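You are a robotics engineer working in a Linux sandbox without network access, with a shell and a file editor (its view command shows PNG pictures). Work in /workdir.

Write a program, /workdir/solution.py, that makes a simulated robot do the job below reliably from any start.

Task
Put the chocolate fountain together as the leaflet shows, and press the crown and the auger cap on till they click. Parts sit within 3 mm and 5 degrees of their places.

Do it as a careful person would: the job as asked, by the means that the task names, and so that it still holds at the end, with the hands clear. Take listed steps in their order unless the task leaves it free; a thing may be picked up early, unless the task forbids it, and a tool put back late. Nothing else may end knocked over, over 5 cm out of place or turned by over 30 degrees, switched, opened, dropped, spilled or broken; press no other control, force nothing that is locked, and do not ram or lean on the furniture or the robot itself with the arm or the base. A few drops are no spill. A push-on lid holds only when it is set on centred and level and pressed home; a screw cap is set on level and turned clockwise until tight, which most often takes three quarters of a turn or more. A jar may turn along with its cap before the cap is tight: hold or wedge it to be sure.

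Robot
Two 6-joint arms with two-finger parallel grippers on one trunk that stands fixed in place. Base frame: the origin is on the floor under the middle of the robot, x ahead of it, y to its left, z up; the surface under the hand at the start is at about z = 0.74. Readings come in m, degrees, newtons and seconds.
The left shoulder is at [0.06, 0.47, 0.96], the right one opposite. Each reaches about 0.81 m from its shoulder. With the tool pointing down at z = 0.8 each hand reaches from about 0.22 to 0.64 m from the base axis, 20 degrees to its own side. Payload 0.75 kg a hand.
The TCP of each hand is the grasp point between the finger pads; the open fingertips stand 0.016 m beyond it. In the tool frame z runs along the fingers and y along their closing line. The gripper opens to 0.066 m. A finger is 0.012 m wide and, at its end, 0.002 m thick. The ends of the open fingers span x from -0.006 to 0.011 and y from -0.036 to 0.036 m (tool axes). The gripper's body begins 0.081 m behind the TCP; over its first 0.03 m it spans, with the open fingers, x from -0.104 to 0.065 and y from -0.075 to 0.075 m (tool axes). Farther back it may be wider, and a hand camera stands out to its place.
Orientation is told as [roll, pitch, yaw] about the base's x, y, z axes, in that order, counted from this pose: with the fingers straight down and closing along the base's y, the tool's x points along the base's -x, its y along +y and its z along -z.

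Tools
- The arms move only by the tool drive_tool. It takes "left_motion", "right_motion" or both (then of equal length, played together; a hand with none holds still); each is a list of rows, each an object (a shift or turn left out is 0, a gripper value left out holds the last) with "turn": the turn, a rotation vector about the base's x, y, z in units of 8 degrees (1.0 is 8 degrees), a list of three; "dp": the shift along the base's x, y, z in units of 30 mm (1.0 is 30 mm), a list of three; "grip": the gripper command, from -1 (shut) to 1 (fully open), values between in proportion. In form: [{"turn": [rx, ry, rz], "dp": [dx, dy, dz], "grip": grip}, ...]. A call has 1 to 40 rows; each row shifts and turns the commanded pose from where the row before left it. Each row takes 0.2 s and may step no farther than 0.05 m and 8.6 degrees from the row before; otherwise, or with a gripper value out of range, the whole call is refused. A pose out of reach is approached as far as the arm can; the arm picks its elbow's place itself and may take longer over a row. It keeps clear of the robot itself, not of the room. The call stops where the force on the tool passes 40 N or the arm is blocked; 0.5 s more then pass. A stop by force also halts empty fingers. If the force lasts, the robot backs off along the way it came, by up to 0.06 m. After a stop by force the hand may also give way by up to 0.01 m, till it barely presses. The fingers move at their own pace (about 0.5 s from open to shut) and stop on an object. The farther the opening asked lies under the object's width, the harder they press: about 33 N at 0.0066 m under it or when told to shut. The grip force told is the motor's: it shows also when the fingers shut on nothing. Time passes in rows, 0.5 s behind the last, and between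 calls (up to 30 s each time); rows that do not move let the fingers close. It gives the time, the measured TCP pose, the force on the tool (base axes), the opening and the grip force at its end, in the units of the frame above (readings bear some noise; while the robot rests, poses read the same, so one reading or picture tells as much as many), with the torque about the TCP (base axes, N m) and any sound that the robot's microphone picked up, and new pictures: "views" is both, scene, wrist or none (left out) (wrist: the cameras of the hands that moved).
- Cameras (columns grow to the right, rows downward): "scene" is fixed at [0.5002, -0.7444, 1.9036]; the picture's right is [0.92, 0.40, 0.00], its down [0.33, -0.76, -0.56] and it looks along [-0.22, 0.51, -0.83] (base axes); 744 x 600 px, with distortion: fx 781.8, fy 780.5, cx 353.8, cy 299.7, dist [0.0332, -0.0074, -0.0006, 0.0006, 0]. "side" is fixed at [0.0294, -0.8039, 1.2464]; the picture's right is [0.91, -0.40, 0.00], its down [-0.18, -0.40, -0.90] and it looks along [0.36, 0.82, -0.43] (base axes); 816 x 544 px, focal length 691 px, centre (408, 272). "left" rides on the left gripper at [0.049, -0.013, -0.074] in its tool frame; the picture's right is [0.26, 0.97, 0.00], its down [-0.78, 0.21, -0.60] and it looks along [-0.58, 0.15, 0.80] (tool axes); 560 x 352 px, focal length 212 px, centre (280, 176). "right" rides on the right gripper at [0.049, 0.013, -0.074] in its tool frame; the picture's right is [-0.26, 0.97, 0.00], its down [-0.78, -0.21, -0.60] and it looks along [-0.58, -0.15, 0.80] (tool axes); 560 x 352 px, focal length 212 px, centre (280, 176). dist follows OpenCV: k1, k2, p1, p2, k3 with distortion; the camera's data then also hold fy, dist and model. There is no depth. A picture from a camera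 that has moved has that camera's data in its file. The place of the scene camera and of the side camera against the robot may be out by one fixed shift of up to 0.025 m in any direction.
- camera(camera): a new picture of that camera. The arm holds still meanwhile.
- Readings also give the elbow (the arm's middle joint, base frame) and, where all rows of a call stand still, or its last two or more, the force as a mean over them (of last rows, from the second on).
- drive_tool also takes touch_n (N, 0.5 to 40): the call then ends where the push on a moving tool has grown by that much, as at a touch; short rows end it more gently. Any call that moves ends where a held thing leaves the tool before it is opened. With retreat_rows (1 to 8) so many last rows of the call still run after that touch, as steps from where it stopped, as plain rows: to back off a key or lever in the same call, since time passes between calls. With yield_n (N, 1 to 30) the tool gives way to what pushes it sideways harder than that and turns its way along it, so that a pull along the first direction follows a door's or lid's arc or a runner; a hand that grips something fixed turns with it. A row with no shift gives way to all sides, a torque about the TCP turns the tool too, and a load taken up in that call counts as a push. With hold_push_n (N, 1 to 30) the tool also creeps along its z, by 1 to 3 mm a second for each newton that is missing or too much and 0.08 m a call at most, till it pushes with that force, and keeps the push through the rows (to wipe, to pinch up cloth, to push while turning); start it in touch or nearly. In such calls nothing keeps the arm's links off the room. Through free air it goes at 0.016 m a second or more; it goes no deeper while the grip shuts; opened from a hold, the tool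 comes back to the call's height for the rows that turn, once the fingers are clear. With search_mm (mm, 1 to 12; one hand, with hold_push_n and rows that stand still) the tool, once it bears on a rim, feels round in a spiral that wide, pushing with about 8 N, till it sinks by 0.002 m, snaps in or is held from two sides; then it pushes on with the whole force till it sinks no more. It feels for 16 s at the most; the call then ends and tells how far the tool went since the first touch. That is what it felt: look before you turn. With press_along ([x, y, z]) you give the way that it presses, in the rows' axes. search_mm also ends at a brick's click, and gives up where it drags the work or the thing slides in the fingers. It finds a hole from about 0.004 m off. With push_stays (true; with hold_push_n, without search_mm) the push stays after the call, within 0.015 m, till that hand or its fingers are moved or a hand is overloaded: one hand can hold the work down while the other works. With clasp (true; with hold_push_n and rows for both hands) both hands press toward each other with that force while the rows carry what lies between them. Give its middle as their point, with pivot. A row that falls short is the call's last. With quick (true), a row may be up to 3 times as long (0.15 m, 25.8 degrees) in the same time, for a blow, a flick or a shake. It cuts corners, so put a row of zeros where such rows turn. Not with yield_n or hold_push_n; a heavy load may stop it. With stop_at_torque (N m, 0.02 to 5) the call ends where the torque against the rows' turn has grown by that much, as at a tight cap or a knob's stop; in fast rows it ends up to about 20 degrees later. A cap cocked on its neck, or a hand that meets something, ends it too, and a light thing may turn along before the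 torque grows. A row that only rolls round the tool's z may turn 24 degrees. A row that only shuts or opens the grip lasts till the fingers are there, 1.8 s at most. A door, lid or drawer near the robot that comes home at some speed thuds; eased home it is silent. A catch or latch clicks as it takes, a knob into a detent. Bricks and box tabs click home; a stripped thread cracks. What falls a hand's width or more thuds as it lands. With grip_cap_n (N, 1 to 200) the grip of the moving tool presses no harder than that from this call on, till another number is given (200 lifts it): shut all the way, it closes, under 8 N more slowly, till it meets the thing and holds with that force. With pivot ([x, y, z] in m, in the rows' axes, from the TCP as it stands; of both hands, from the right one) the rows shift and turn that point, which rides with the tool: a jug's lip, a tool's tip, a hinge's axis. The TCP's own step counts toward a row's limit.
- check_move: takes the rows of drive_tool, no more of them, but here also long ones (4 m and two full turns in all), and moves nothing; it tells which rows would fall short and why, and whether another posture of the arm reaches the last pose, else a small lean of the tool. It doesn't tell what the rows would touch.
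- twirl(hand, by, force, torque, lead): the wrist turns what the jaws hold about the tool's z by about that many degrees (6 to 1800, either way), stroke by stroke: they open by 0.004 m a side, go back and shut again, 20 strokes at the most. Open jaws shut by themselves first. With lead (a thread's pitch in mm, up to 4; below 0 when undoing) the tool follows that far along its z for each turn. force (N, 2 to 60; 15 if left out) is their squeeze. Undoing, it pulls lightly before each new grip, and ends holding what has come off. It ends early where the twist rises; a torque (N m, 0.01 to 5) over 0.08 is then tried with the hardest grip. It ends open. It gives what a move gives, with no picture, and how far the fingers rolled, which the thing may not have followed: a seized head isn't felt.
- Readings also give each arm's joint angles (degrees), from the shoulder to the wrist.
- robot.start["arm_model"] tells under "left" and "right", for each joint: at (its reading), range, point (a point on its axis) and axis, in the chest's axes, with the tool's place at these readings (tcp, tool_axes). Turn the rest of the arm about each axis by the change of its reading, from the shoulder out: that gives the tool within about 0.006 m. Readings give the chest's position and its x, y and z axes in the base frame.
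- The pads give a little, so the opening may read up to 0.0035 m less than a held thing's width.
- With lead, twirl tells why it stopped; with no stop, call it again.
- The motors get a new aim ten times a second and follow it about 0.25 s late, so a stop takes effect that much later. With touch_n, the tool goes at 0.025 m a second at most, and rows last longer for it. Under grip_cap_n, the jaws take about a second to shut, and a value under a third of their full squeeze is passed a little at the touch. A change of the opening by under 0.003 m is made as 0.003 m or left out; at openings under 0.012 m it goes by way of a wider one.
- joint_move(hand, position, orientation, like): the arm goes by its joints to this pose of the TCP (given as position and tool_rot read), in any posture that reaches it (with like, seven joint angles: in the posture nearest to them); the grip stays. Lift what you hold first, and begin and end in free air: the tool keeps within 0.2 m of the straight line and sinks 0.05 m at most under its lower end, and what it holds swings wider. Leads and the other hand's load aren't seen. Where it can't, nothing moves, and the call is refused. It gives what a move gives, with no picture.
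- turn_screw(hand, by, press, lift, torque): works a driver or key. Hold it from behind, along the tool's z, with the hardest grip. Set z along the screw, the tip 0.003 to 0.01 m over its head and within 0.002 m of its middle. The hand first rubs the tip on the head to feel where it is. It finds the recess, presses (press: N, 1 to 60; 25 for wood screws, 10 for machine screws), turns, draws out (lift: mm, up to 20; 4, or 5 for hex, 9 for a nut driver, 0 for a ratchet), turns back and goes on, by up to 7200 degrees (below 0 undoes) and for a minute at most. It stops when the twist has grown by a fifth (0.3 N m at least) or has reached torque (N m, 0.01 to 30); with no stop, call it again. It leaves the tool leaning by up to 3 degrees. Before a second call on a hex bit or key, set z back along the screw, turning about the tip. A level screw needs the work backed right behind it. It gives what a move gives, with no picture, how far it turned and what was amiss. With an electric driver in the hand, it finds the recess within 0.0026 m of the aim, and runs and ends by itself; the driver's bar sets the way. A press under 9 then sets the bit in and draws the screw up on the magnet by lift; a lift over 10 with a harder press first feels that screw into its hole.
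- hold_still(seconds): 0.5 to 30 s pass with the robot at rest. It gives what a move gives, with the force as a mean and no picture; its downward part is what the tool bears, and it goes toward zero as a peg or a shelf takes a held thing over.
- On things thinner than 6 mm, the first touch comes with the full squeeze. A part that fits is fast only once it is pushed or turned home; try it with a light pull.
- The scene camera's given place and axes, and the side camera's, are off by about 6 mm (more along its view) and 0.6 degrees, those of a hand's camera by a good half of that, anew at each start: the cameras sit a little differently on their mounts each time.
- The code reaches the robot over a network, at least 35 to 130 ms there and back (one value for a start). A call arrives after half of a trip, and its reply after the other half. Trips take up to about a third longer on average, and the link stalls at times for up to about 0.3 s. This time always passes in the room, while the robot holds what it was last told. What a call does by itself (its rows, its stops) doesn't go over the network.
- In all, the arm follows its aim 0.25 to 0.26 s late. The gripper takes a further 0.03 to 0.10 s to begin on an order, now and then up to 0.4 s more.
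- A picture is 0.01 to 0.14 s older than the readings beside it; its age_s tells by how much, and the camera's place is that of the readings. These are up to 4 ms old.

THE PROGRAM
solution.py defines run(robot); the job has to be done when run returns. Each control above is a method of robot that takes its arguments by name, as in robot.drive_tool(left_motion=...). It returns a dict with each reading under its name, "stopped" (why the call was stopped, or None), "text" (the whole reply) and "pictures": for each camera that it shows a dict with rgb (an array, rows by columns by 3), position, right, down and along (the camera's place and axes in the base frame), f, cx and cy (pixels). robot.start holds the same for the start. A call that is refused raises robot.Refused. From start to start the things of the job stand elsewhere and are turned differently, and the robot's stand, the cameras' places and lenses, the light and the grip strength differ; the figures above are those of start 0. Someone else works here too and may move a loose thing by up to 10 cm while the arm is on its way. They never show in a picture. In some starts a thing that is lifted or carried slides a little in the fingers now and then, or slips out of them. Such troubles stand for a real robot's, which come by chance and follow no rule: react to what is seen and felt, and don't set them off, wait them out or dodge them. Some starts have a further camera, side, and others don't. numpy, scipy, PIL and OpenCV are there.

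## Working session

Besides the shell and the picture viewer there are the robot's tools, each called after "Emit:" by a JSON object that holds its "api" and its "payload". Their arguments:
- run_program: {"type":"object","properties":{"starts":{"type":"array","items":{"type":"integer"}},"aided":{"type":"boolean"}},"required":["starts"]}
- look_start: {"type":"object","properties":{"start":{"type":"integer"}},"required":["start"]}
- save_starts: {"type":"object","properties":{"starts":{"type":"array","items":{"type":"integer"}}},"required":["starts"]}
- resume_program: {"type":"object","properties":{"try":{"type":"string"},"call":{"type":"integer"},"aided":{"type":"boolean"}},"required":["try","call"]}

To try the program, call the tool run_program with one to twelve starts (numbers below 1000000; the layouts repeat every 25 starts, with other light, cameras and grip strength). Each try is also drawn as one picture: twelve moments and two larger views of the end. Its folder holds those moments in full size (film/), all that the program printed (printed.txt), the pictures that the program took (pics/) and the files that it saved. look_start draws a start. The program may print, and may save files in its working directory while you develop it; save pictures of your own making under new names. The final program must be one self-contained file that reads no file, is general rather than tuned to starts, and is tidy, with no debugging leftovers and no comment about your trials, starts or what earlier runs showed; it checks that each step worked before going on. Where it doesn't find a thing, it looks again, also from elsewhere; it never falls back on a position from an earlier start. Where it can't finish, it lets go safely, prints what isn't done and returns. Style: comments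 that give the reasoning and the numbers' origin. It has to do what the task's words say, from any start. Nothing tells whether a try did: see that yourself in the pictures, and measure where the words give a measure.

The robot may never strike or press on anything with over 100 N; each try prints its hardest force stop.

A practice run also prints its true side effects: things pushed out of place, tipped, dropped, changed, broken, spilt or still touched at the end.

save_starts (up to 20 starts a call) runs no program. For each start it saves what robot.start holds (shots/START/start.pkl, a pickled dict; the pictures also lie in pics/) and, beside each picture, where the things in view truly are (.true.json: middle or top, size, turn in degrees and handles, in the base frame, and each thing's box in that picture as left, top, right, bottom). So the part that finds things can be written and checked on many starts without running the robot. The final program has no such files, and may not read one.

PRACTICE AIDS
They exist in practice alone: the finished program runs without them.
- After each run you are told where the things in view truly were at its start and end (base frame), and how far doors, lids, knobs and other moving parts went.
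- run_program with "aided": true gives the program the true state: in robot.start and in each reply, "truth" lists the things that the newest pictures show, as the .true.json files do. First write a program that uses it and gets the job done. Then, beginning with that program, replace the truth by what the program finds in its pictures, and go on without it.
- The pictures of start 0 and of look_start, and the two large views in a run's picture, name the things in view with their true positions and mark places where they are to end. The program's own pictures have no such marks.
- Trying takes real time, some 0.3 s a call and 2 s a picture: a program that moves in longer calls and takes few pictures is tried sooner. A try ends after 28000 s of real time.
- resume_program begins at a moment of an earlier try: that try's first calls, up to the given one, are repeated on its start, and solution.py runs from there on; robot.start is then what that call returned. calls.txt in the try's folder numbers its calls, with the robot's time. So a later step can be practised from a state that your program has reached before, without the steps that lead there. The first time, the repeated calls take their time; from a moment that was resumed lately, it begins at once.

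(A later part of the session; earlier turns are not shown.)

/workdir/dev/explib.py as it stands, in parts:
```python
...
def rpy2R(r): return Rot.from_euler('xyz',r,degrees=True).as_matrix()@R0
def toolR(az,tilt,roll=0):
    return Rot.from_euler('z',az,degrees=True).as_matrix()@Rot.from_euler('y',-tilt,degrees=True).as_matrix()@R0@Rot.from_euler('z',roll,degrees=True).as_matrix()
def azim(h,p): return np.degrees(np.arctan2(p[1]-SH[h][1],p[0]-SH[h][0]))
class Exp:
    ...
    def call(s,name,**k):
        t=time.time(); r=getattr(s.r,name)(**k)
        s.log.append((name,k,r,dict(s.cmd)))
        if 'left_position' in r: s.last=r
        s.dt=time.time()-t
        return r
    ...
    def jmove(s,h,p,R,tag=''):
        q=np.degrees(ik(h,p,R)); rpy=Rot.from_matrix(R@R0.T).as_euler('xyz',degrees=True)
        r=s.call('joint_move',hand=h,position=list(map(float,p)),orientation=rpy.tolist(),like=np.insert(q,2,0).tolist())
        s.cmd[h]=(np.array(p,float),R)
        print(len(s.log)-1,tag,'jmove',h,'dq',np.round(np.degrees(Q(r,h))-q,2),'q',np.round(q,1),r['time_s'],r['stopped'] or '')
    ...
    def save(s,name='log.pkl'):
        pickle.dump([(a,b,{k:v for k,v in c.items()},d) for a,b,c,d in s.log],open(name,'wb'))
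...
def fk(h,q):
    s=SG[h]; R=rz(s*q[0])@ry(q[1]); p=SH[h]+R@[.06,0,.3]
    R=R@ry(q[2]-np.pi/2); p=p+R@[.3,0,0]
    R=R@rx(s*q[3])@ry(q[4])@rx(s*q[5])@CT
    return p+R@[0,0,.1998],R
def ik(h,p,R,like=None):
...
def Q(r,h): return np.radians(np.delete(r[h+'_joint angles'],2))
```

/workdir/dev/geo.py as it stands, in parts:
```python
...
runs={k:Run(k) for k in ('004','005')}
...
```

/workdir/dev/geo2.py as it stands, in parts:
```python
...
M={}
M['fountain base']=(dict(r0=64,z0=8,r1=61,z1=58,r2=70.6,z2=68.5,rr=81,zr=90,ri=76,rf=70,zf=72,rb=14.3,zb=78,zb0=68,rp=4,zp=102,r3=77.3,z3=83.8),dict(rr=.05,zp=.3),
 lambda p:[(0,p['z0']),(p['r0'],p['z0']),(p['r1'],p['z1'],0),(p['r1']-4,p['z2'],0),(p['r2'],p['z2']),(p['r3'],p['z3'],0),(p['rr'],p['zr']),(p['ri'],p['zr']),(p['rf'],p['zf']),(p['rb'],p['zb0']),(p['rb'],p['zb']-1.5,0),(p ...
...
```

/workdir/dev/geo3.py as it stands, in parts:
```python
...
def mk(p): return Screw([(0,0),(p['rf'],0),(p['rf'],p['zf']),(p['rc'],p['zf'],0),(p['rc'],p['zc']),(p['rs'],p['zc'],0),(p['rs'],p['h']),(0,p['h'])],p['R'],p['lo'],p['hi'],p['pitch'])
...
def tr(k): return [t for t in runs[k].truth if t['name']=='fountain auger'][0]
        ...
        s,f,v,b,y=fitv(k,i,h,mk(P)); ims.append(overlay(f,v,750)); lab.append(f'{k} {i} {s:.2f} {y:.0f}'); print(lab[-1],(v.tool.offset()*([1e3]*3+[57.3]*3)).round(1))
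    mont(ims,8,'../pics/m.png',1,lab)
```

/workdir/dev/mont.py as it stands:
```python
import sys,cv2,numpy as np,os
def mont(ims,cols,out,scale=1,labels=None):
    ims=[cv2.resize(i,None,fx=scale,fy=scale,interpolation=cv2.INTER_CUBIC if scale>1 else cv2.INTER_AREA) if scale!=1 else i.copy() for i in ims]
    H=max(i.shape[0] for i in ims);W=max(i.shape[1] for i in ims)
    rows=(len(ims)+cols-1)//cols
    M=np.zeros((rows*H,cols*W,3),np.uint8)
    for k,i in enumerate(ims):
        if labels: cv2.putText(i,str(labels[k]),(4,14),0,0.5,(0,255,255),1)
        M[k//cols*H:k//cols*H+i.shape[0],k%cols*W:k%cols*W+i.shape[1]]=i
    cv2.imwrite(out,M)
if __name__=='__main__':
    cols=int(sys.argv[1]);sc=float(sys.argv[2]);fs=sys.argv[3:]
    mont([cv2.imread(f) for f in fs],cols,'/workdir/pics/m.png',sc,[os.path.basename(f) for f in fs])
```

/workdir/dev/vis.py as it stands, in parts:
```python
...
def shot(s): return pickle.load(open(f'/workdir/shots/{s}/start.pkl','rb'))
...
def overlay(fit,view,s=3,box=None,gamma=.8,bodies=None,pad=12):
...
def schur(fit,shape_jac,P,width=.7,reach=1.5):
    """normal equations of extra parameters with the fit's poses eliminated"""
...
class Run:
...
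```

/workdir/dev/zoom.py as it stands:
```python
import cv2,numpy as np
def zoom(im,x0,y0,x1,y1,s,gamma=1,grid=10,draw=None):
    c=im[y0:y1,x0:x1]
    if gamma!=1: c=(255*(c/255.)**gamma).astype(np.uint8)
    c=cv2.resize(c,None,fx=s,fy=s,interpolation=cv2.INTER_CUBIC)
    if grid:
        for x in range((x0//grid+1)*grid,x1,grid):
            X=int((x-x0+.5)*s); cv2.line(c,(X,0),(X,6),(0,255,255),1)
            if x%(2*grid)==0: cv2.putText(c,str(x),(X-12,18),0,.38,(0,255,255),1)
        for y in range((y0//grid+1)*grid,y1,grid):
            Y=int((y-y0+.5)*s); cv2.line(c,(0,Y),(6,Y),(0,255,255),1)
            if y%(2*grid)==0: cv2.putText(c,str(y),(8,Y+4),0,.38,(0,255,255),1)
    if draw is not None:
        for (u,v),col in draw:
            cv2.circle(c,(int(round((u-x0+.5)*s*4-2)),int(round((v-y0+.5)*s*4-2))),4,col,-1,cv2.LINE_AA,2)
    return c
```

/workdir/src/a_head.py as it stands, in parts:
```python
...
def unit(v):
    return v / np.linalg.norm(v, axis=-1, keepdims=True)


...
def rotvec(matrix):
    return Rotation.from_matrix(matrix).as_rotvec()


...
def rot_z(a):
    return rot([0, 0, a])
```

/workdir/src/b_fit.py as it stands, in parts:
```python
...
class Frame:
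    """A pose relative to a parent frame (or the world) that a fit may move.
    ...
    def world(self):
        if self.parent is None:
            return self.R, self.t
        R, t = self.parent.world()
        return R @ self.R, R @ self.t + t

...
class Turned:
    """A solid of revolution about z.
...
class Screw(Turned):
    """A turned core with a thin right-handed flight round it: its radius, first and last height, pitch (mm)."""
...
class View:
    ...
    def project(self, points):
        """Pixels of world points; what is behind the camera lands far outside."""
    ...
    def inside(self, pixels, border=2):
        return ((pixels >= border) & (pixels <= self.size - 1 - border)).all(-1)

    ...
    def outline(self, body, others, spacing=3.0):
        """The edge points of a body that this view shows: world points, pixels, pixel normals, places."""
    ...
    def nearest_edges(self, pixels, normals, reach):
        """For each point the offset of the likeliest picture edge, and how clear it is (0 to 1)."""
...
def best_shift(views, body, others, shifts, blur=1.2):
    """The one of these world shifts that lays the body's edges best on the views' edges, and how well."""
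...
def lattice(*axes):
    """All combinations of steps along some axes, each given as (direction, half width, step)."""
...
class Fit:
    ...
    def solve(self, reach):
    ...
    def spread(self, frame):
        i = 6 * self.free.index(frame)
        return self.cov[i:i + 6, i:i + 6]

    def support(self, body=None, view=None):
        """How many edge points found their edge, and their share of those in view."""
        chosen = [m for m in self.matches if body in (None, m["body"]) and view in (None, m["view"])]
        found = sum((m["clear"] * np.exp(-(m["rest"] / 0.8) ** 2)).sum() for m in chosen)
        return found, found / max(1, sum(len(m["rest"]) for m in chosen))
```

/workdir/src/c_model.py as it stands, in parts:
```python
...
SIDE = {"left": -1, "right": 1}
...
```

View /workdir/pics/m.png

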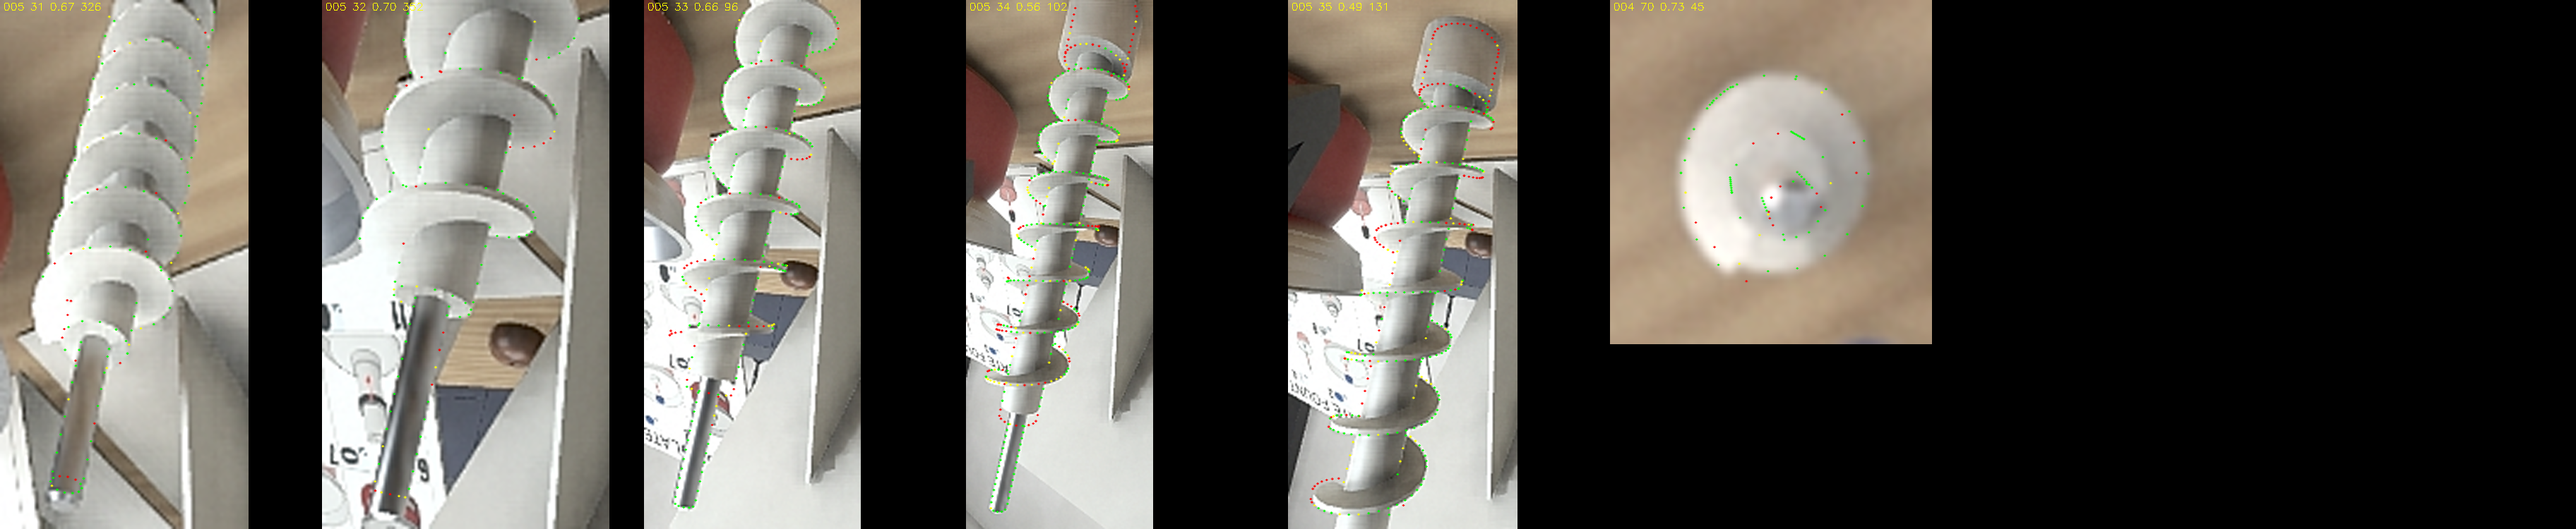

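```bash
cd /workdir/dev; cat > geo4.py <<'E'
from geo3 import *
import geo2
P=dict(rf=13,zf=22,rc=6,zc=143,rs=2.6,h=178,R=13.5,lo=24,hi=136,pitch=16.5)
pb=geo2.M['fountain base']; base=Turned(pb[2](dict(pb[0],r2=70.5,zr=90.1,zf=72.2,zb0=66,rb=14.5)))
keys=[k for k in P if k!='hi']; sg=dict(h=.02)
t=tr('005'); c=np.r_[t['centre'][:2],.74]
bs=Frame(t=np.r_[[x for x in runs['005'].truth if x['name']=='fountain base'][0]['centre'][:2],.74],shape=base,spread=[.0004]*2+[1e-5]*4)
V=[];
for i in (31,32,33,34,35):
    v=runs['005'].view(i,'left',[.01]*3+[.04]*3); R=v.frame.world()[0]
    s_,sc=best_shift([v],bs,v.fingers,lattice((R[:,0],.016,.001),(R[:,1],.016,.001),(R[:,2],.012,.004)),1.2); v.tool.t=v.tool.t-s_
    Fit([v],[bs],v.fingers,(5,4,3,2)); V.append(v); print((v.tool.offset()*([1e3]*3+[57.3]*3)).round(1))
class F2(Fit):
    def match(self,reach):
        self.matches=[]
        for view in self.views:
            for body in self.bodies:
                points,pixels,normals,where=view.outline(body,self.bodies+view.fingers)
                if len(points):
                    offset,clear=view.nearest_edges(pixels,normals,reach)
                    self.matches.append(dict(view=view,body=body,points=points,pixels=pixels,normals=normals,where=where,offset=offset,clear=clear))
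keep=[(v.tool.R,v.tool.t) for v in V]; res=[]
for y in range(0,360,45):
    for v,k in zip(V,keep): v.tool.R,v.tool.t=k
    b=Frame(rot_z((y+t['yaw'])*DEG),c,shape=mk(P),spread=[1e-5]*5+[.5]); f=F2(V,[b,bs],(),(6,5,4,3,2,1.5)); res.append((f.support(b)[1],y)); print(res[-1])
y=max(res)[1]
for v,k in zip(V,keep): v.tool.R,v.tool.t=k
b=Frame(rot_z((y+t['yaw'])*DEG),c,shape=mk(P),spread=[1e-5]*5+[.5]); P0=dict(P)
for it in range(14):
    b.shape=sh=mk(P); f=F2(V,[b,bs],(),(5,3,2) if it<5 else (2,1.5))
    D=np.array([(mk(dict(P,**{k:P[k]+1e-3})).rz-sh.rz)/1e-3 for k in keys])
    def sj(m):
        if m['body'] is not b: return np.zeros((len(m['where']),len(keys)))
        R,t_=b.world(); loc=(m['points']-t_)@R; g=m['slope']@R; rad=(g[:,:2]*unit(loc[:,:2])).sum(1); ix=np.arange(len(sh.rz)); w=m['where']; hx=w<0
        J=np.array([rad*np.interp(w,ix,d[:,0])+g[:,2]*np.interp(w,ix,d[:,1]) for d in D]).T*~hx[:,None]
        J[:,keys.index('R')]+=hx*rad*MM; J[:,keys.index('lo')]+=hx*g[:,2]*MM; J[:,keys.index('pitch')]+=hx*g[:,2]*MM*(-1-w)
        return J
    A,bb=schur(f,sj,len(keys),*((2,5) if it<5 else (1,2.5) if it<9 else (.7,1.5)))
    s=np.array([sg.get(k,3) for k in keys]); x=np.array([P[k]-P0[k] for k in keys])
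    dx=np.linalg.solve(A+np.diag(1/s**2),bb-x/s**2)
    for k,d in zip(keys,dx): P[k]+=d
print({k:round(float(v),2) for k,v in P.items()},(np.degrees(np.arctan2(b.R[1,0],b.R[0,0]))-t['yaw'])%360,f.support(b))
for v in V: print((v.tool.offset()*([1e3]*3+[57.3]*3)).round(1))
mont([overlay(f,v,900,bodies=[b]) for v in V],5,'../pics/m.png',1)
E
time python geo4.py
```

```text
[ 2.   2.3 -0.8 -0.1  1.2  0.3]
[ 5.2  4.1 -2.   0.2  0.9  0.7]
[ 5.   4.3 -2.   0.2  0.8  0.8]
[ 5.5  4.9 -1.6  0.5  1.   0.9]
[ 4.8  4.6 -1.3  0.6  1.1  0.8]
(np.float64(0.3678934896619039), 0)
(np.float64(0.4858042035245171), 45)
(np.float64(0.4796400259257151), 90)
(np.float64(0.48067158158473827), 135)
(np.float64(0.37546168214278003), 180)
(np.float64(0.3292120146636815), 225)
(np.float64(0.31127642286264556), 270)
(np.float64(0.3368159382421167), 315)
{'rf': 13.51, 'zf': 22.8, 'rc': 6.48, 'zc': 142.54, 'rs': 2.85, 'h': 178.0, 'R': 13.27, 'lo': 20.92, 'hi': 136.0, 'pitch': 16.9} 58.66500366688331 (np.float64(823.1909001958685), np.float64(0.6775233746468053))
[ 1.6  2.2 -0.8 -0.1  1.2  0.5]
[ 4.8  3.8 -1.8  0.3  0.9  0.9]
[ 4.4  3.9 -2.   0.3  0.8  1. ]
[ 4.6  4.4 -2.1  0.4  0.8  1.1]
[ 3.8  4.3 -1.9  0.4  1.   1.1]
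real	0m4.280s
user	0m6.737s
sys	0m0.296s
```

View /workdir/pics/m.png

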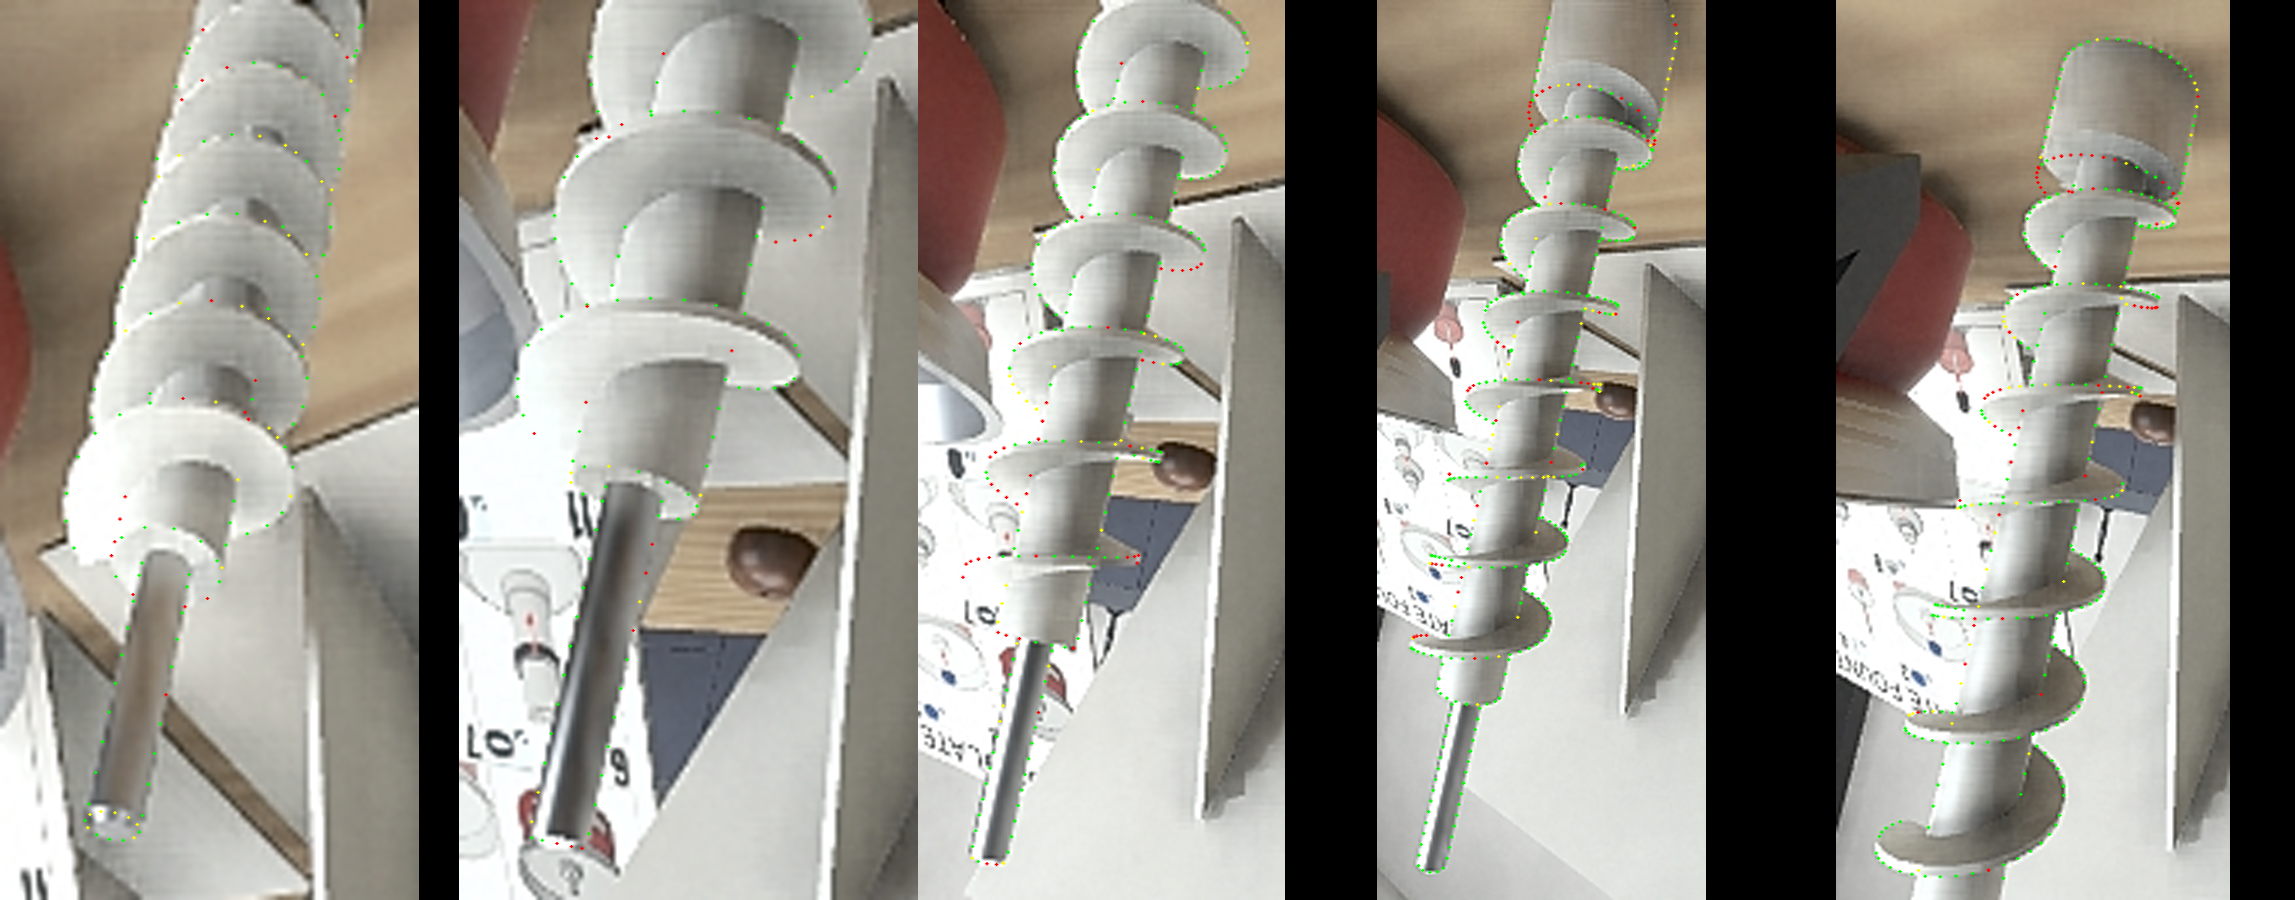

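```bash
cd /workdir; cat >> src/c_model.py <<'E'
def tier(rim, low, high):
    """A steel dome with a collar, from the dome's radius at its rim and at 6.5 and 12 mm."""
    return Turned([(18.8, 0, 0), (rim, 0), (low, 6.5, 0), (high, 12, 0), (22.8 + 0.38 * (rim - 22.8), 15.7, 0),
                   (23, 16.1), (23, 30), (18.8, 30), (18.8, 0, 0)])


SHAPES = {
    "base": Turned([(0, 8), (64, 8), (61, 58, 0), (57, 68.5, 0), (70.5, 68.5), (77.2, 83.7, 0), (81, 90), (76, 90),
                    (70, 72.2), (14.5, 66), (14.5, 76.5, 0), (13, 78, 0), (4, 78, 0), (4, 101, 0), (3, 102, 0),
                    (0, 102)]),
    "bearing": Turned([(4.4, 0), (13.4, 0), (13.4, 8), (4.4, 8), (4.4, 0)]),
    "auger": Screw([(0, 0), (13.5, 0), (13.5, 17), (6.5, 17, 0), (6.5, 142), (2.9, 142, 0), (2.9, 177.6, 0),
                    (0, 177.6)], radius=13.3, low=18.2, high=134, pitch=16.9),
    "tower": Turned([(15, 0, 0), (22, 0), (22, 40), (18.1, 40), (18.1, 165, 0), (15.6, 168, 0), (14.9, 168),
                     (15, 0, 0)]),
    "large tier": tier(56, 53.6, 46.7),
    "medium tier": tier(46, 44.4, 39.4),
    "small tier": tier(36, 35.15, 32.2),
    "spacer": Turned([(18.8, 0.3), (23, 0.3), (23, 11.6), (18.8, 11.6), (18.8, 0.3)]),
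    "crown": Turned([(0, 0), (22.5, 0), (22.5, 12.4, 0), (26, 22), (25, 22, 0), (21.15, 14), (3.6, 14), (3.6, 11, 0)]),
    "cap": Turned([(0, 0), (9, 0), (9, 15.2, 0), (6, 20), (0, 20)]),
}
E
cd dev; cat > err1.py <<'E'
from vis import *
NAME={'fountain base':'base','auger bearing':'bearing','fountain auger':'auger','fountain tower':'tower','tier spacer':'spacer','fountain crown':'crown','auger cap':'cap'}
def bodies_of(tr,spread=None):
    B=[]
    for t in tr:
        n=NAME.get(t['name'],t['name'])
        if n in SHAPES:
            b=Frame(rot_z(t['yaw']*DEG),np.r_[t['centre'][:2],.74],shape=SHAPES[n],spread=spread); b.name=n; B.append(b)
    return B
class Group:
    """several bodies as one shape"""
if __name__=='__main__':
  out=[]
  for k in ('004','005'):
    run=Run(k); B=bodies_of(run.truth); last={h:np.zeros(6) for h in SIDE}
    for i,h in run.pics:
        best=None
        v=run.view(i,h,[.008]*3+[.04]*3)
        vis=[b for b in B if v.inside(v.project(b.t+[0,0,b.shape.height/2]),-30)]
        if not vis: continue
        for start in (np.zeros(6),last[h]):
          for anchor in sorted(vis,key=lambda b:np.linalg.norm(b.t-v.frame.world()[1])/b.shape.radius**.5)[:2]:
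            v=run.view(i,h,[.008]*3+[.04]*3); v.tool.t=v.tool.t+start[:3]; v.tool.R=rot(start[3:])@v.tool.R; R=v.frame.world()[0]
            s_,sc=best_shift([v],anchor,v.fingers,lattice((R[:,0],.016,.0015),(R[:,1],.016,.0015),(R[:,2],.008,.004)),1.5); v.tool.t=v.tool.t-s_
            f=Fit([v],vis,v.fingers,(7,5,4,3,2,1.5))
            if best is None or f.support()[0]>best[0].support()[0]: best=f,v
        f,v=best; sd=np.sqrt(np.diag(f.spread(v.tool)))*([1e3]*3+[57.3]*3)
        if f.support()[1]>.45: last[h]=v.tool.offset()
        print(k,i,h,'%4d %.2f'%f.support(),(v.tool.offset()*([1e3]*3+[57.3]*3)).round(1),sd.round(1),np.degrees(X.Q(v.r,h)).round(0))
        out.append((k,i,h,f.support(),v.tool.offset(),f.spread(v.tool),v.r[h+'_joint angles'],v.tool.R0,v.tool.t0))
  pickle.dump(out,open('err1.pkl','wb'))
E
time python err1.py
```

```text
004 0 left  522 0.64 [-0.1  3.5  2.1 -0.4  1.9 -1.2] [0.6 0.4 0.3 0.1 0.1 0. ] [ 61.  23.  56.   0. 102.  61.]
004 0 right  417 0.63 [ 3.1 -0.3  2.   1.1  1.  -2.2] [1.3 0.7 0.6 0.1 0.2 0.1] [60.  9. 72.  0. 99. 60.]
004 1 right  491 0.82 [-0.9  0.9 -0.3  1.1  0.1 -2.6] [1.  0.6 0.5 0.1 0.2 0.1] [51. -6. 92.  0. 96. 51.]
004 36 right  369 0.85 [ 0.   0.2  2.5  1.7  1.  -3.1] [0.2 0.1 0.2 0.1 0.1 0.1] [58. 29. 83.  1. 48. -1.]
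004 38 right  458 0.80 [ 1.  -1.   3.4  2.   1.6 -2.8] [0.2 0.1 0.1 0.1 0.1 0. ] [ 58.  23. 102.   5.  15.  -5.]
004 41 right  284 0.69 [-0.6  1.3  1.1  1.1 -0.4 -3.4] [0.2 0.2 0.1 0.2 0.1 0.1] [42. 30. 96.  1. 53. -2.]
004 43 right  251 0.75 [ 0.3 -1.2  2.5  1.8  0.2 -3.2] [0.2 0.2 0.1 0.1 0.2 0.1] [ 41.  20. 122.  10.   8. -11.]
004 45 right  242 0.75 [ 0.9 -2.1  3.   1.7  0.5 -3.3] [0.2 0.2 0.1 0.1 0.2 0.1] [ 42.  19. 126.  30.   2. -30.]
004 48 right  144 0.73 [-1.   0.5 -0.3  0.8 -1.  -3.1] [0.3 0.3 0.2 0.2 0.3 0.1] [ 30.  29. 101.   0.  65.  -0.]
004 50 right  256 0.70 [-0.3 -2.   1.8  2.2 -0.5 -2.9] [0.3 0.2 0.2 0.1 0.2 0.1] [ 30.  12. 137.   8.   1.  -8.]
004 53 right   99 0.71 [-0.7 -0.1  3.1  0.3 -0.1  0. ] [0.9 1.4 1.  1.1 0.9 2.3] [ 17.  26. 105.   0.  64.  -1.]
004 55 right  148 0.50 [ 0.1 -0.   2.  -0.3 -0.3  0.7] [0.4 0.2 0.4 0.2 0.3 0.2] [ 17.  10. 140.   6.   1.  -5.]
004 58 right  322 0.70 [-0.4  1.5  0.6  0.3 -0.4 -3.3] [0.2 0.2 0.4 0.1 0.2 0.1] [ 29.   9. 129.   0.  56.  -0.]
004 60 right  332 0.73 [-0.3 -0.5  2.4  1.8  0.2 -3.3] [0.2 0.1 0.3 0.1 0.1 0.1] [ 30.  -9. 161.   0.  -2.  -0.]
004 63 right  284 0.72 [-0.8  2.7  0.1  0.3 -0.2 -3.3] [0.2 0.2 0.2 0.1 0.2 0.1] [56. 34. 93.  0. 68.  0.]
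004 64 right  446 0.72 [ 0.6 -0.2  2.9  1.6  1.2 -3.3] [0.1 0.2 0.2 0.1 0.1 0.1] [ 56.  18. 130.   1.   4.  -1.]
004 67 left  176 0.38 [-11.5 -11.9   3.1   1.5  -0.6   0.6] [0.5 0.6 0.6 0.2 0.2 0.1] [ 33.  -7. 118.   1.  79.  -1.]
004 70 left  310 0.72 [-1.2  1.7  1.8 -1.1  1.7 -0.7] [0.3 0.2 0.3 0.1 0.1 0. ] [43. 24. 74.  1. 91. -0.]
005 0 left  590 0.83 [ 0.7  3.6  0.  -0.1  1.4 -0.3] [0.6 0.4 0.3 0.1 0.1 0. ] [ 62.  24.  54.   0. 103.  61.]
005 0 right  379 0.81 [ 0.9  0.9  0.2 -0.8 -0.7  1.7] [1.4 0.8 0.6 0.1 0.2 0.1] [38. -2. 89.  0. 94. 38.]
005 5 right  154 0.69 [ 0.  -1.4 -1.5  0.3 -0.6  2. ] [0.4 0.6 0.7 0.4 0.2 0.1] [ 14.  11. 125.   0.  54.  -0.]
005 6 right  120 0.67 [-0.  -0.7 -0.8 -0.  -0.5  2. ] [0.4 0.7 0.8 0.4 0.2 0.1] [ 14.  11. 125.   0.  54.  -0.]
005 7 right   91 0.71 [-1.4 -0.4 -0.  -0.2 -1.7  2. ] [1.  0.7 1.1 0.4 0.6 0.2] [ 14.  11. 125.   0.  54.  -0.]
005 8 right   91 0.71 [-1.3  0.7  0.8 -0.9 -1.3  2. ] [0.9 1.  1.3 0.7 0.5 0.2] [ 14.  11. 125.   0.  54.  -0.]
005 9 right  106 0.71 [-1.2  0.4  0.4 -0.7 -1.4  2. ] [0.9 0.8 1.2 0.5 0.5 0.1] [ 14.  11. 125.   0.  54.  -0.]
005 12 left  468 0.82 [-0.6  0.7  0.3 -0.5  1.5  0.4] [0.5 0.5 0.4 0.1 0.1 0.1] [ 42.  -9. 112.   0.  87.   0.]
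005 13 left  413 0.82 [-0.3  0.9 -0.  -0.5  1.6  0.3] [0.5 0.6 0.4 0.1 0.1 0.1] [ 42.  -9. 112.   0.  87.   0.]
005 14 left  348 0.83 [-0.4  0.9 -0.  -0.5  1.6  0.3] [0.5 0.7 0.5 0.1 0.1 0.1] [ 42.  -9. 112.   0.  87.  -0.]
005 15 left  157 0.69 [ 1.3 -2.9  0.8 -0.4  1.4  2. ] [0.7 0.9 0.5 0.2 0.2 0.2] [ 42.  -9. 112.   0.  87.  -0.]
005 16 left  120 0.91 [-1.5 -0.2  1.5 -0.4  1.5  0.3] [1.4 1.1 0.9 0.2 0.3 0.3] [ 42.  -9. 112.   0.  87.  -0.]
005 19 left  273 0.83 [ 0.5 -0.5 -0.7 -0.8  1.1  0.5] [0.5 0.2 0.3 0.1 0.1 0.1] [ 17. -27. 141.   0.  47.  -0.]
005 20 left  220 0.81 [ 1.7  1.  -1.6 -0.6  0.9  0.6] [0.5 0.1 0.2 0.  0.1 0.1] [ 17. -31. 160.   1.   7.  -1.]
005 21 left  157 0.75 [ 3.2  4.  -3.1 -0.2  0.6  1.1] [0.5 0.1 0.3 0.1 0.2 0.1] [ 18. -16. 169.   1. -26.  -0.]
005 22 left  232 0.75 [ 3.8  4.5 -3.   0.2  0.7  1.1] [0.2 0.1 0.2 0.  0.1 0.1] [ 18.   4. 170.   0. -48.   0.]
005 23 left  216 0.76 [ 3.6  4.5 -3.   0.2  0.7  1.1] [0.1 0.1 0.2 0.  0.1 0.1] [ 17.   5. 167.   0. -45.  -0.]
005 26 left  141 0.75 [ 0.6  0.8  0.  -0.1  1.3  0.6] [0.4 0.7 0.6 0.4 0.2 0.1] [ 30.  19. 108.  -0.  44.   0.]
005 27 left   76 0.82 [ 1.3  2.   0.5 -0.2  2.3 -0. ] [0.9 1.1 0.8 1.5 1.2 2.3] [ 30.  26. 110.  -0.  34.   0.]
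005 28 left   86 0.77 [ 2.3  2.7 -1.   0.   1.4  0. ] [0.4 0.3 0.5 0.8 0.7 2.3] [ 30.  26. 122.   0.   8.   0.]
005 31 left  406 0.81 [ 1.4  2.4 -1.2 -0.2  1.2  0.6] [0.2 0.1 0.3 0.1 0.1 0.1] [ 45.   4. 115.  -0.  32.   0.]
005 32 left  327 0.74 [ 4.9  3.7 -2.   0.3  0.9  0.9] [0.3 0.2 0.2 0.  0.1 0.1] [ 45.   7. 132.   0. -12.  -0.]
005 33 left  408 0.70 [ 4.3  3.9 -2.   0.3  0.7  1. ] [0.2 0.1 0.1 0.  0.1 0.1] [ 45.  11. 137.  -0. -22.   0.]
005 34 left  387 0.66 [ 4.7  4.4 -2.1  0.4  0.8  1.1] [0.1 0.1 0.1 0.  0.1 0.1] [ 45.  20. 137.   0. -30.   0.]
005 35 left  315 0.63 [ 3.9  4.3 -1.9  0.4  1.   1.1] [0.1 0.1 0.1 0.1 0.1 0.1] [ 45.  23. 132.   1. -20.  -1.]
005 38 left  488 0.67 [ 1.9  2.5 -0.5  0.1  1.3  0.9] [0.2 0.1 0.2 0.1 0.1 0.1] [ 48.   7. 138.  -0.  16.   0.]
005 39 left  476 0.70 [ 4.5  4.4 -2.   0.6  0.7  1. ] [0.1 0.1 0.1 0.1 0.1 0.1] [ 48.  18. 154.   0. -36.  -0.]
005 42 right  392 0.83 [-0.3  1.6 -1.6 -0.9 -1.2  1.7] [0.3 0.3 0.3 0.1 0.1 0.1] [56. 25. 79. -0. 57.  0.]
005 43 right  406 0.85 [-0.2  1.3 -1.6 -0.9 -1.3  1.8] [0.2 0.2 0.1 0.1 0.1 0.1] [56. 30. 80.  0. 50.  0.]
005 44 right  370 0.76 [-0.8  1.4 -1.7 -1.  -1.3  2. ] [0.1 0.1 0.1 0.1 0.1 0.1] [56. 30. 92.  0. 30. -0.]
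005 45 right  443 0.72 [-3.   2.9 -1.3 -1.  -1.3  2.1] [0.1 0.1 0.1 0.  0.1 0.1] [ 55.  23. 115.   1.  -6.  -1.]
005 46 right  418 0.66 [-1.5  2.8 -1.6 -1.2 -1.7  2. ] [0.3 0.2 0.1 0.  0.1 0.1] [ 56.  15. 134.   1. -20.  -0.]
005 47 right  327 0.57 [-3.4  3.7 -0.3 -1.3 -1.5  1.6] [0.3 0.2 0.2 0.1 0.1 0.1] [ 56.  21. 134.   0. -28.  -0.]
005 50 right  307 0.66 [-0.1  2.  -0.1 -1.1 -0.8  1.9] [0.2 0.2 0.2 0.1 0.2 0.1] [ 40.  17. 120.   0.  25.  -0.]
005 51 right  289 0.69 [-1.6  3.1 -0.3 -1.1 -1.   2. ] [0.2 0.2 0.2 0.1 0.2 0.1] [ 40.  19. 142.   0. -26.   0.]
005 54 right  177 0.72 [-0.5  0.1 -0.1 -0.3 -1.3  2. ] [0.3 0.3 0.4 0.3 0.3 0.1] [ 23.  20. 119.  -0.  32.   0.]
005 55 right  228 0.74 [-1.6  3.2  0.7 -1.4 -0.   1.7] [0.3 0.1 0.2 0.1 0.2 0.2] [ 23.  24. 143.   0. -32.  -0.]
005 58 right  105 0.82 [-1.2  1.4  2.4 -0.7  0.4  1.4] [0.6 0.5 0.8 0.7 0.5 0.2] [ 12.   7. 144.  -1.  19.   1.]
005 59 right  110 0.82 [-3.4  4.3  0.8 -1.2 -0.2  1. ] [0.5 0.1 0.3 0.1 0.2 0.2] [ 12.  22. 164.   1. -50.  -0.]
005 63 right  144 0.76 [-1.4  3.1  0.4 -1.3 -1.8  1.3] [2.  1.3 1.8 0.2 0.3 0.2] [ 63. -11. 111.  -0.  27.   1.]
005 65 right  142 0.75 [-1.8  3.1  0.2 -1.3 -2.   1.3] [2.  1.4 1.8 0.2 0.3 0.2] [ 63. -11. 112.  -0.  27.   0.]
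005 67 right  145 0.77 [-2.   3.2 -0.  -1.2 -2.   1.3] [1.9 1.3 1.8 0.2 0.3 0.2] [ 63. -11. 112.  -0.  27.   0.]
real	0m26.226s
user	0m25.744s
sys	0m0.905s
```

```bash
cd /workdir/dev; cat > err2.py <<'E'
from vis import *
D=pickle.load(open('err1.pkl','rb'))
bad={('004',53),('004',55),('004',67),('005',15)}
def jac(h,q):
    p,R=X.fk(h,q); J=[]
    for e in np.eye(6):
        p1,R1=X.fk(h,q+1e-5*e); J.append(np.r_[p1-p,rotvec(R1@R.T)]/1e-5)
    return np.array(J).T,p,R
def grav(q):
    a1=q[1]+np.arctan2(.06,.3); a2=q[1]+q[2]-np.pi/2; a3=a2+q[4]*np.cos(q[3])
    return np.sin(a1),np.cos(a2),np.cos(a3)
for model in ('q','q+flex','q+flex+tool','q+flex+tool+base'):
  print(model)
  for k in ('004','005'):
    for h in SIDE:
        rows=[d for d in D if d[0]==k and d[2]==h and (d[0],d[1]) not in bad]
        if len(rows)<5: continue
        A=[];B=[];W=[]
        for d in rows:
            q=np.radians(np.delete(d[6],2)); J,p,R=jac(h,q); g=grav(q)
            cols=[J]; sg=[1.5*DEG]*6
            if 'flex' in model:
                cols.append(np.c_[J[:,1]*(.6*g[0]+.45*g[1]+.12*g[2]),J[:,2]*(.8*g[1]+.2*g[2]),J[:,4]*g[2]]); sg+=[1*DEG]*3
            if 'tool' in model: cols.append(block_diag(R,R)); sg+=[.002]*3+[.01]*3
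            if 'base' in model: cols.append(np.r_[np.eye(3),np.zeros((3,3))]); sg+=[.003]*3
            A.append(np.hstack(cols)); B.append(d[4]); W.append(np.linalg.inv(d[5]*2+np.diag([.0005]*3+[.1*DEG]*3)**2))
        N=sum(a.T@w@a for a,w in zip(A,W))+np.diag(1/np.array(sg)**2); x=np.linalg.solve(N,sum(a.T@w@b for a,w,b in zip(A,W,B)))
        res=np.array([b-a@x for a,b in zip(A,B)]); chi=np.mean([r@w@r for r,w in zip(res,W)])/6
        sc=np.array([57.3 if s>.005 else 1e3 for s in sg])
        print(k,h,'chi %.2f'%chi,(x*sc).round(2),'\n   +-',(np.sqrt(np.diag(np.linalg.inv(N)))*sc).round(2),'rms',(res.std(0)*([1e3]*3+[57.3]*3)).round(2))
E
python err2.py
```

```text
q
004 right chi 0.72 [-0.15 -0.51  0.59  0.85 -0.91  2.64] 
   +- [0.02 0.04 0.06 0.04 0.07 0.06] rms [1.29 0.72 0.67 0.19 0.34 0.18]
005 left chi 1.24 [-0.53  0.29 -0.47  1.07  0.95 -0.38] 
   +- [0.02 0.03 0.04 0.03 0.05 0.04] rms [0.47 0.72 0.77 0.12 0.3  0.26]
005 right chi 1.59 [ 0.3   0.22 -0.16 -0.82 -0.04 -1.43] 
   +- [0.02 0.03 0.04 0.03 0.06 0.05] rms [0.93 0.71 0.91 0.3  0.52 0.31]
q+flex
004 right chi 0.71 [-0.15 -0.53  0.6   0.85 -0.89  2.64  0.05 -0.02 -0.08] 
   +- [0.02 0.11 0.1  0.04 0.08 0.06 0.16 0.17 0.09] rms [1.31 0.73 0.66 0.19 0.33 0.18]
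005 left chi 1.17 [-0.53  0.45 -0.55  1.07  0.91 -0.38 -0.27  0.15 -0.  ] 
   +- [0.02 0.08 0.06 0.03 0.05 0.04 0.12 0.09 0.07] rms [0.48 0.72 0.59 0.14 0.32 0.26]
005 right chi 1.49 [ 0.3  -0.03 -0.1  -0.83 -0.09 -1.42  0.34 -0.06  0.17] 
   +- [0.02 0.09 0.06 0.04 0.07 0.05 0.12 0.08 0.06] rms [1.01 0.79 0.77 0.29 0.48 0.31]
q+flex+tool
004 right chi 0.63 [-0.18 -0.5   0.67  0.9  -0.79  2.25  0.06 -0.08 -0.12 -0.81  0.1  -0.35 -0.02 -0.14  0.33] 
   +- [0.06 0.21 0.15 0.05 0.11 0.54 0.19 0.19 0.14 0.41 0.45 0.58 0.05 0.09 0.54] rms [1.13 0.7  0.62 0.18 0.34 0.17]
005 left chi 0.60 [-0.48  0.27 -0.39  1.07  1.04 -0.32 -0.14  0.03  0.05 -0.94  0.79  0.73  0.23 -0.09  0.05] 
   +- [0.05 0.15 0.1  0.03 0.1  0.54 0.14 0.1  0.09 0.36 0.32 0.38 0.04 0.09 0.54] rms [0.52 0.72 0.59 0.13 0.3  0.27]
005 right chi 1.25 [ 0.21 -0.62  0.21 -0.81 -0.04 -1.29  0.71 -0.22  0.48 -0.5   0.95  1.57  0.09 -0.05 -0.19] 
   +- [0.05 0.19 0.11 0.04 0.15 0.54 0.16 0.09 0.12 0.52 0.36 0.51 0.05 0.14 0.54] rms [0.91 0.97 0.84 0.28 0.44 0.32]
q+flex+tool+base
004 right chi 0.57 [-0.32 -0.25  0.28  0.87 -0.64  2.14 -0.06  0.02 -0.2  -1.11  0.25 -1.02 -0.06 -0.13  0.31 -1.8  -0.39 -0.84] 
   +- [0.09 0.32 0.25 0.06 0.14 0.54 0.24 0.22 0.16 0.43 0.66 0.79 0.06 0.1  0.54 0.9  0.62 1.08] rms [1.17 0.54 0.55 0.18 0.34 0.18]
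005 left chi 0.26 [-0.33 -0.32  0.01  1.12  1.03 -0.26  0.23 -0.12  0.   -0.56 -1.01  0.14  0.17  0.05  0.04  3.29  1.18 -1.38] 
   +- [0.06 0.24 0.14 0.03 0.11 0.54 0.2  0.1  0.1  0.41 0.57 0.55 0.04 0.11 0.54 0.54 0.57 0.94] rms [0.4  0.35 0.45 0.11 0.28 0.27]
005 right chi 0.97 [-0.04  0.09 -0.42 -0.82 -0.06 -1.47  0.36  0.17  0.59 -1.25 -0.3   0.89 -0.01 -0.21 -0.21 -3.66  1.35  0.97] 
   +- [0.09 0.27 0.18 0.04 0.16 0.54 0.2  0.11 0.12 0.61 0.68 0.66 0.06 0.15 0.54 0.8  0.55 0.96] rms [0.83 0.59 0.73 0.27 0.44 0.32]
```

```bash
cd /workdir/dev; python - <<'E'
from vis import *
E_=[]
for s in range(40):
    st=shot(s)
    for h in SIDE:
        p,R=X.fk(h,X.Q(st,h)); E_.append(np.r_[(p-st[h+'_position'])*1e3,rotvec(R@X.rpy2R(st[h+'_tool_rot']).T)/DEG])
    if s<4: print(st['chest position'],st['chest axes'],[ (j['point'],j['range']) for j in st['arm_model']['left']['joints']][:2] if 'joints' in st['arm_model']['left'] else st['arm_model']['left'])
E_=np.array(E_); print(E_.mean(0).round(2),E_.std(0).round(2),abs(E_).max(0).round(2))
print(st.keys()); print(st['arm_model']['left'])
E
cat > e3.py <<'E'
def run(robot):
    e=Exp(robot)
    def jrows(h,qs,**k):
        p0,Ra=e.cmd[h]; rows=[]
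        for q in qs:
            p,R=fk(h,q); rows.append({'dp':((p-p0)/.03).tolist(),'turn':(Rot.from_matrix(R@Ra.T).as_rotvec(degrees=True)/8).tolist()}); p0,Ra=p,R
        e.cmd[h]=(p0,Ra); return e.call('drive_tool',**{h+'_motion':rows},**k)
    try:
        e.jmove('right',[.3,-.3,1.1],toolR(azim('right',[.3,-.3,1.1]),0))
        h='left'
        for p,t in (([.36,.0,1.06],45),([.25,.25,1.0],0)):
            R=toolR(azim(h,p),t); e.jmove(h,p,R); q0=ik(h,p,R); q=q0.copy()
            for s in [1]*10+[-1]*16+[1]*12:
                q=q+np.radians(.2)*s; jrows(h,[q])
            for t in (.5,2,5,10): e.call('hold_still',seconds=t)
            for amp,n in ((4,1),(4,4),(4,12),(8,3)):
                for s in (-1,1):
                    jrows(h,[q+np.radians(amp)*s*(i+1)/n*np.array([.5,.5,-.5,1,1,1]) for i in range(n)]); q=q+np.radians(amp)*s*np.array([.5,.5,-.5,1,1,1])
                    e.call('hold_still',seconds=1)
    finally:
        e.save()
E
cat explib.py e3.py > ../solution.py
```

```text
[-0.0001, 0.0001, 0.96] [[1.0, -0.0002, 0.0], [0.0002, 1.0, 0.0], [0.0, 0.0, 1.0]] {'at': [61.33, 22.7, 0.0, 56.39, 0.03, 101.78, 61.02], 'range': [[-175.0, 175.0], [-104.0, 70.0], [0.0, 0.0], [2.0, 178.0], [-175.0, 175.0], [-105.0, 126.0], [-175.0, 175.0]], 'point': [[0.06, 0.47, -0.048], [0.06, 0.47, 0.0], [0.06, 0.47, 0.0], [0.1419, 0.3202, 0.2538], [0.2361, 0.1479, 0.2916], [0.2832, 0.0617, 0.3106], [0.2824, 0.0631, 0.2058]], 'axis': [[0.0, 0.0, -1.0], [0.8774, 0.4797, 0.0], [0.0, 0.0, 0.0], [0.8774, 0.4797, 0.0], [-0.471, 0.8616, -0.1893], [0.8775, 0.4796, -0.0006], [0.0078, -0.0131, 0.9999]], 'slides': [False, False, False, False, False, False, False], 'tcp': [0.2817, 0.0644, 0.1108], 'tool_axes': [[-1.0, 0.0047, 0.0071], [0.0048, 0.9999, 0.0131], [-0.007, 0.0131, -0.9999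]]}
[0.0001, -0.0002, 0.96] [[1.0, -0.0002, 0.0], [0.0002, 1.0, 0.0], [0.0, 0.0, 1.0]] {'at': [60.51, 16.26, 0.0, 66.56, 0.05, 98.17, 60.25], 'range': [[-175.0, 175.0], [-104.0, 70.0], [0.0, 0.0], [2.0, 178.0], [-175.0, 175.0], [-105.0, 126.0], [-175.0, 175.0]], 'point': [[0.06, 0.47, -0.048], [0.06, 0.47, 0.0], [0.06, 0.47, 0.0], [0.1295, 0.3471, 0.2713], [0.2272, 0.1744, 0.2963], [0.276, 0.088, 0.3088], [0.2751, 0.0896, 0.2041]], 'axis': [[0.0, 0.0, -1.0], [0.8704, 0.4923, 0.0], [0.0, 0.0, 0.0], [0.8704, 0.4923, 0.0], [-0.4884, 0.8636, -0.125], [0.8705, 0.4922, -0.0008], [0.0092, -0.0147, 0.9999]], 'slides': [False, False, False, False, False, False, False], 'tcp': [0.2743, 0.091, 0.1091], 'tool_axes': [[-1.0, 0.0037, 0.0085], [0.0039, 0.9999, 0.0147], [-0.0084, 0.0147, -0.9999]]}
[0.0001, 0.0001, 0.9599] [[1.0, -0.0002, 0.0], [0.0002, 1.0, 0.0], [0.0, 0.0, 1.0]] {'at': [61.61, 24.35, 0.01, 53.52, 0.05, 103.11, 61.35], 'range': [[-175.0, 175.0], [-104.0, 70.0], [0.0, 0.0], [2.0, 178.0], [-175.0, 175.0], [-105.0, 126.0], [-175.0, 175.0]], 'point': [[0.06, 0.47, -0.048], [0.06, 0.47, 0.0], [0.06, 0.47, 0.0], [0.1446, 0.3135, 0.2488], [0.2375, 0.1414, 0.2908], [0.284, 0.0554, 0.3118], [0.2831, 0.0569, 0.2071]], 'axis': [[0.0, 0.0, -1.0], [0.8798, 0.4754, 0.0], [0.0, 0.0, 0.0], [0.8798, 0.4754, 0.0], [-0.4648, 0.8601, -0.2102], [0.8799, 0.4752, -0.0009], [0.0089, -0.0145, 0.9999]], 'slides': [False, False, False, False, False, False, False], 'tcp': [0.2823, 0.0583, 0.1121], 'tool_axes': [[-1.0, 0.0039, 0.0081], [0.004, 0.9999, 0.0144], [-0.0081, 0.0145, -0.9999]]}
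[0.0001, 0.0, 0.9601] [[1.0, 0.0, 0.0], [0.0, 1.0, 0.0], [0.0, 0.0, 1.0]] {'at': [60.14, 12.66, 0.0, 71.56, 0.0, 96.62, 59.88], 'range': [[-175.0, 175.0], [-104.0, 70.0], [0.0, 0.0], [2.0, 178.0], [-175.0, 175.0], [-105.0, 126.0], [-175.0, 175.0]], 'point': [[0.06, 0.47, -0.048], [0.06, 0.47, 0.0], [0.06, 0.47, 0.0], [0.1217, 0.3626, 0.2797], [0.2207, 0.19, 0.2998], [0.2703, 0.1038, 0.3099], [0.2695, 0.1051, 0.2052]], 'axis': [[0.0, 0.0, -1.0], [0.8672, 0.4979, 0.0], [0.0, 0.0, 0.0], [0.8672, 0.4979, 0.0], [-0.4954, 0.8628, -0.1008], [0.8672, 0.4979, 0.0], [0.0073, -0.0127, 0.9999]], 'slides': [False, False, False, False, False, False, False], 'tcp': [0.2689, 0.1063, 0.1102], 'tool_axes': [[-1.0, 0.0037, 0.0065], [0.0038, 0.9999, 0.0127], [-0.0065, 0.0127, -0.9999]]}
[ 0.19  0.07 -0.27  0.    0.06  0.01] [0.23 0.36 0.32 0.06 0.05 0.06] [0.66 0.85 0.95 0.16 0.16 0.11]
dict_keys(['stopped', 'text', 'time_s', 'left_position', 'left_tool_rot', 'left_force', 'left_ft_torque', 'left_grip_width', 'left_grasp_force', 'left_joint angles', 'left_elbow', 'right_position', 'right_tool_rot', 'right_force', 'right_ft_torque', 'right_grip_width', 'right_grasp_force', 'right_joint angles', 'right_elbow', 'chest position', 'chest axes', 'pictures', 'arm_model'])
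{'at': [60.45, 15.23, 0.01, 71.01, 0.13, 94.64, 60.2], 'range': [[-175.0, 175.0], [-104.0, 70.0], [0.0, 0.0], [2.0, 178.0], [-175.0, 175.0], [-105.0, 126.0], [-175.0, 175.0]], 'point': [[0.06, 0.47, -0.048], [0.06, 0.47, 0.0], [0.06, 0.47, 0.0], [0.1272, 0.3514, 0.2738], [0.2256, 0.1778, 0.2869], [0.2749, 0.091, 0.2935], [0.2739, 0.0923, 0.1887]], 'axis': [[0.0, 0.0, -1.0], [0.8699, 0.4932, 0.0], [0.0, 0.0, 0.0], [0.8699, 0.4932, 0.0], [-0.4921, 0.8681, -0.0655], [0.87, 0.4931, -0.0022], [0.0095, -0.0123, 0.9999]], 'slides': [False, False, False, False, False, False, False], 'tcp': [0.273, 0.0935, 0.0937], 'tool_axes': [[-1.0, 0.0036, 0.0088], [0.0037, 0.9999, 0.0122], [-0.0087, 0.0123, -0.9999]]}
```

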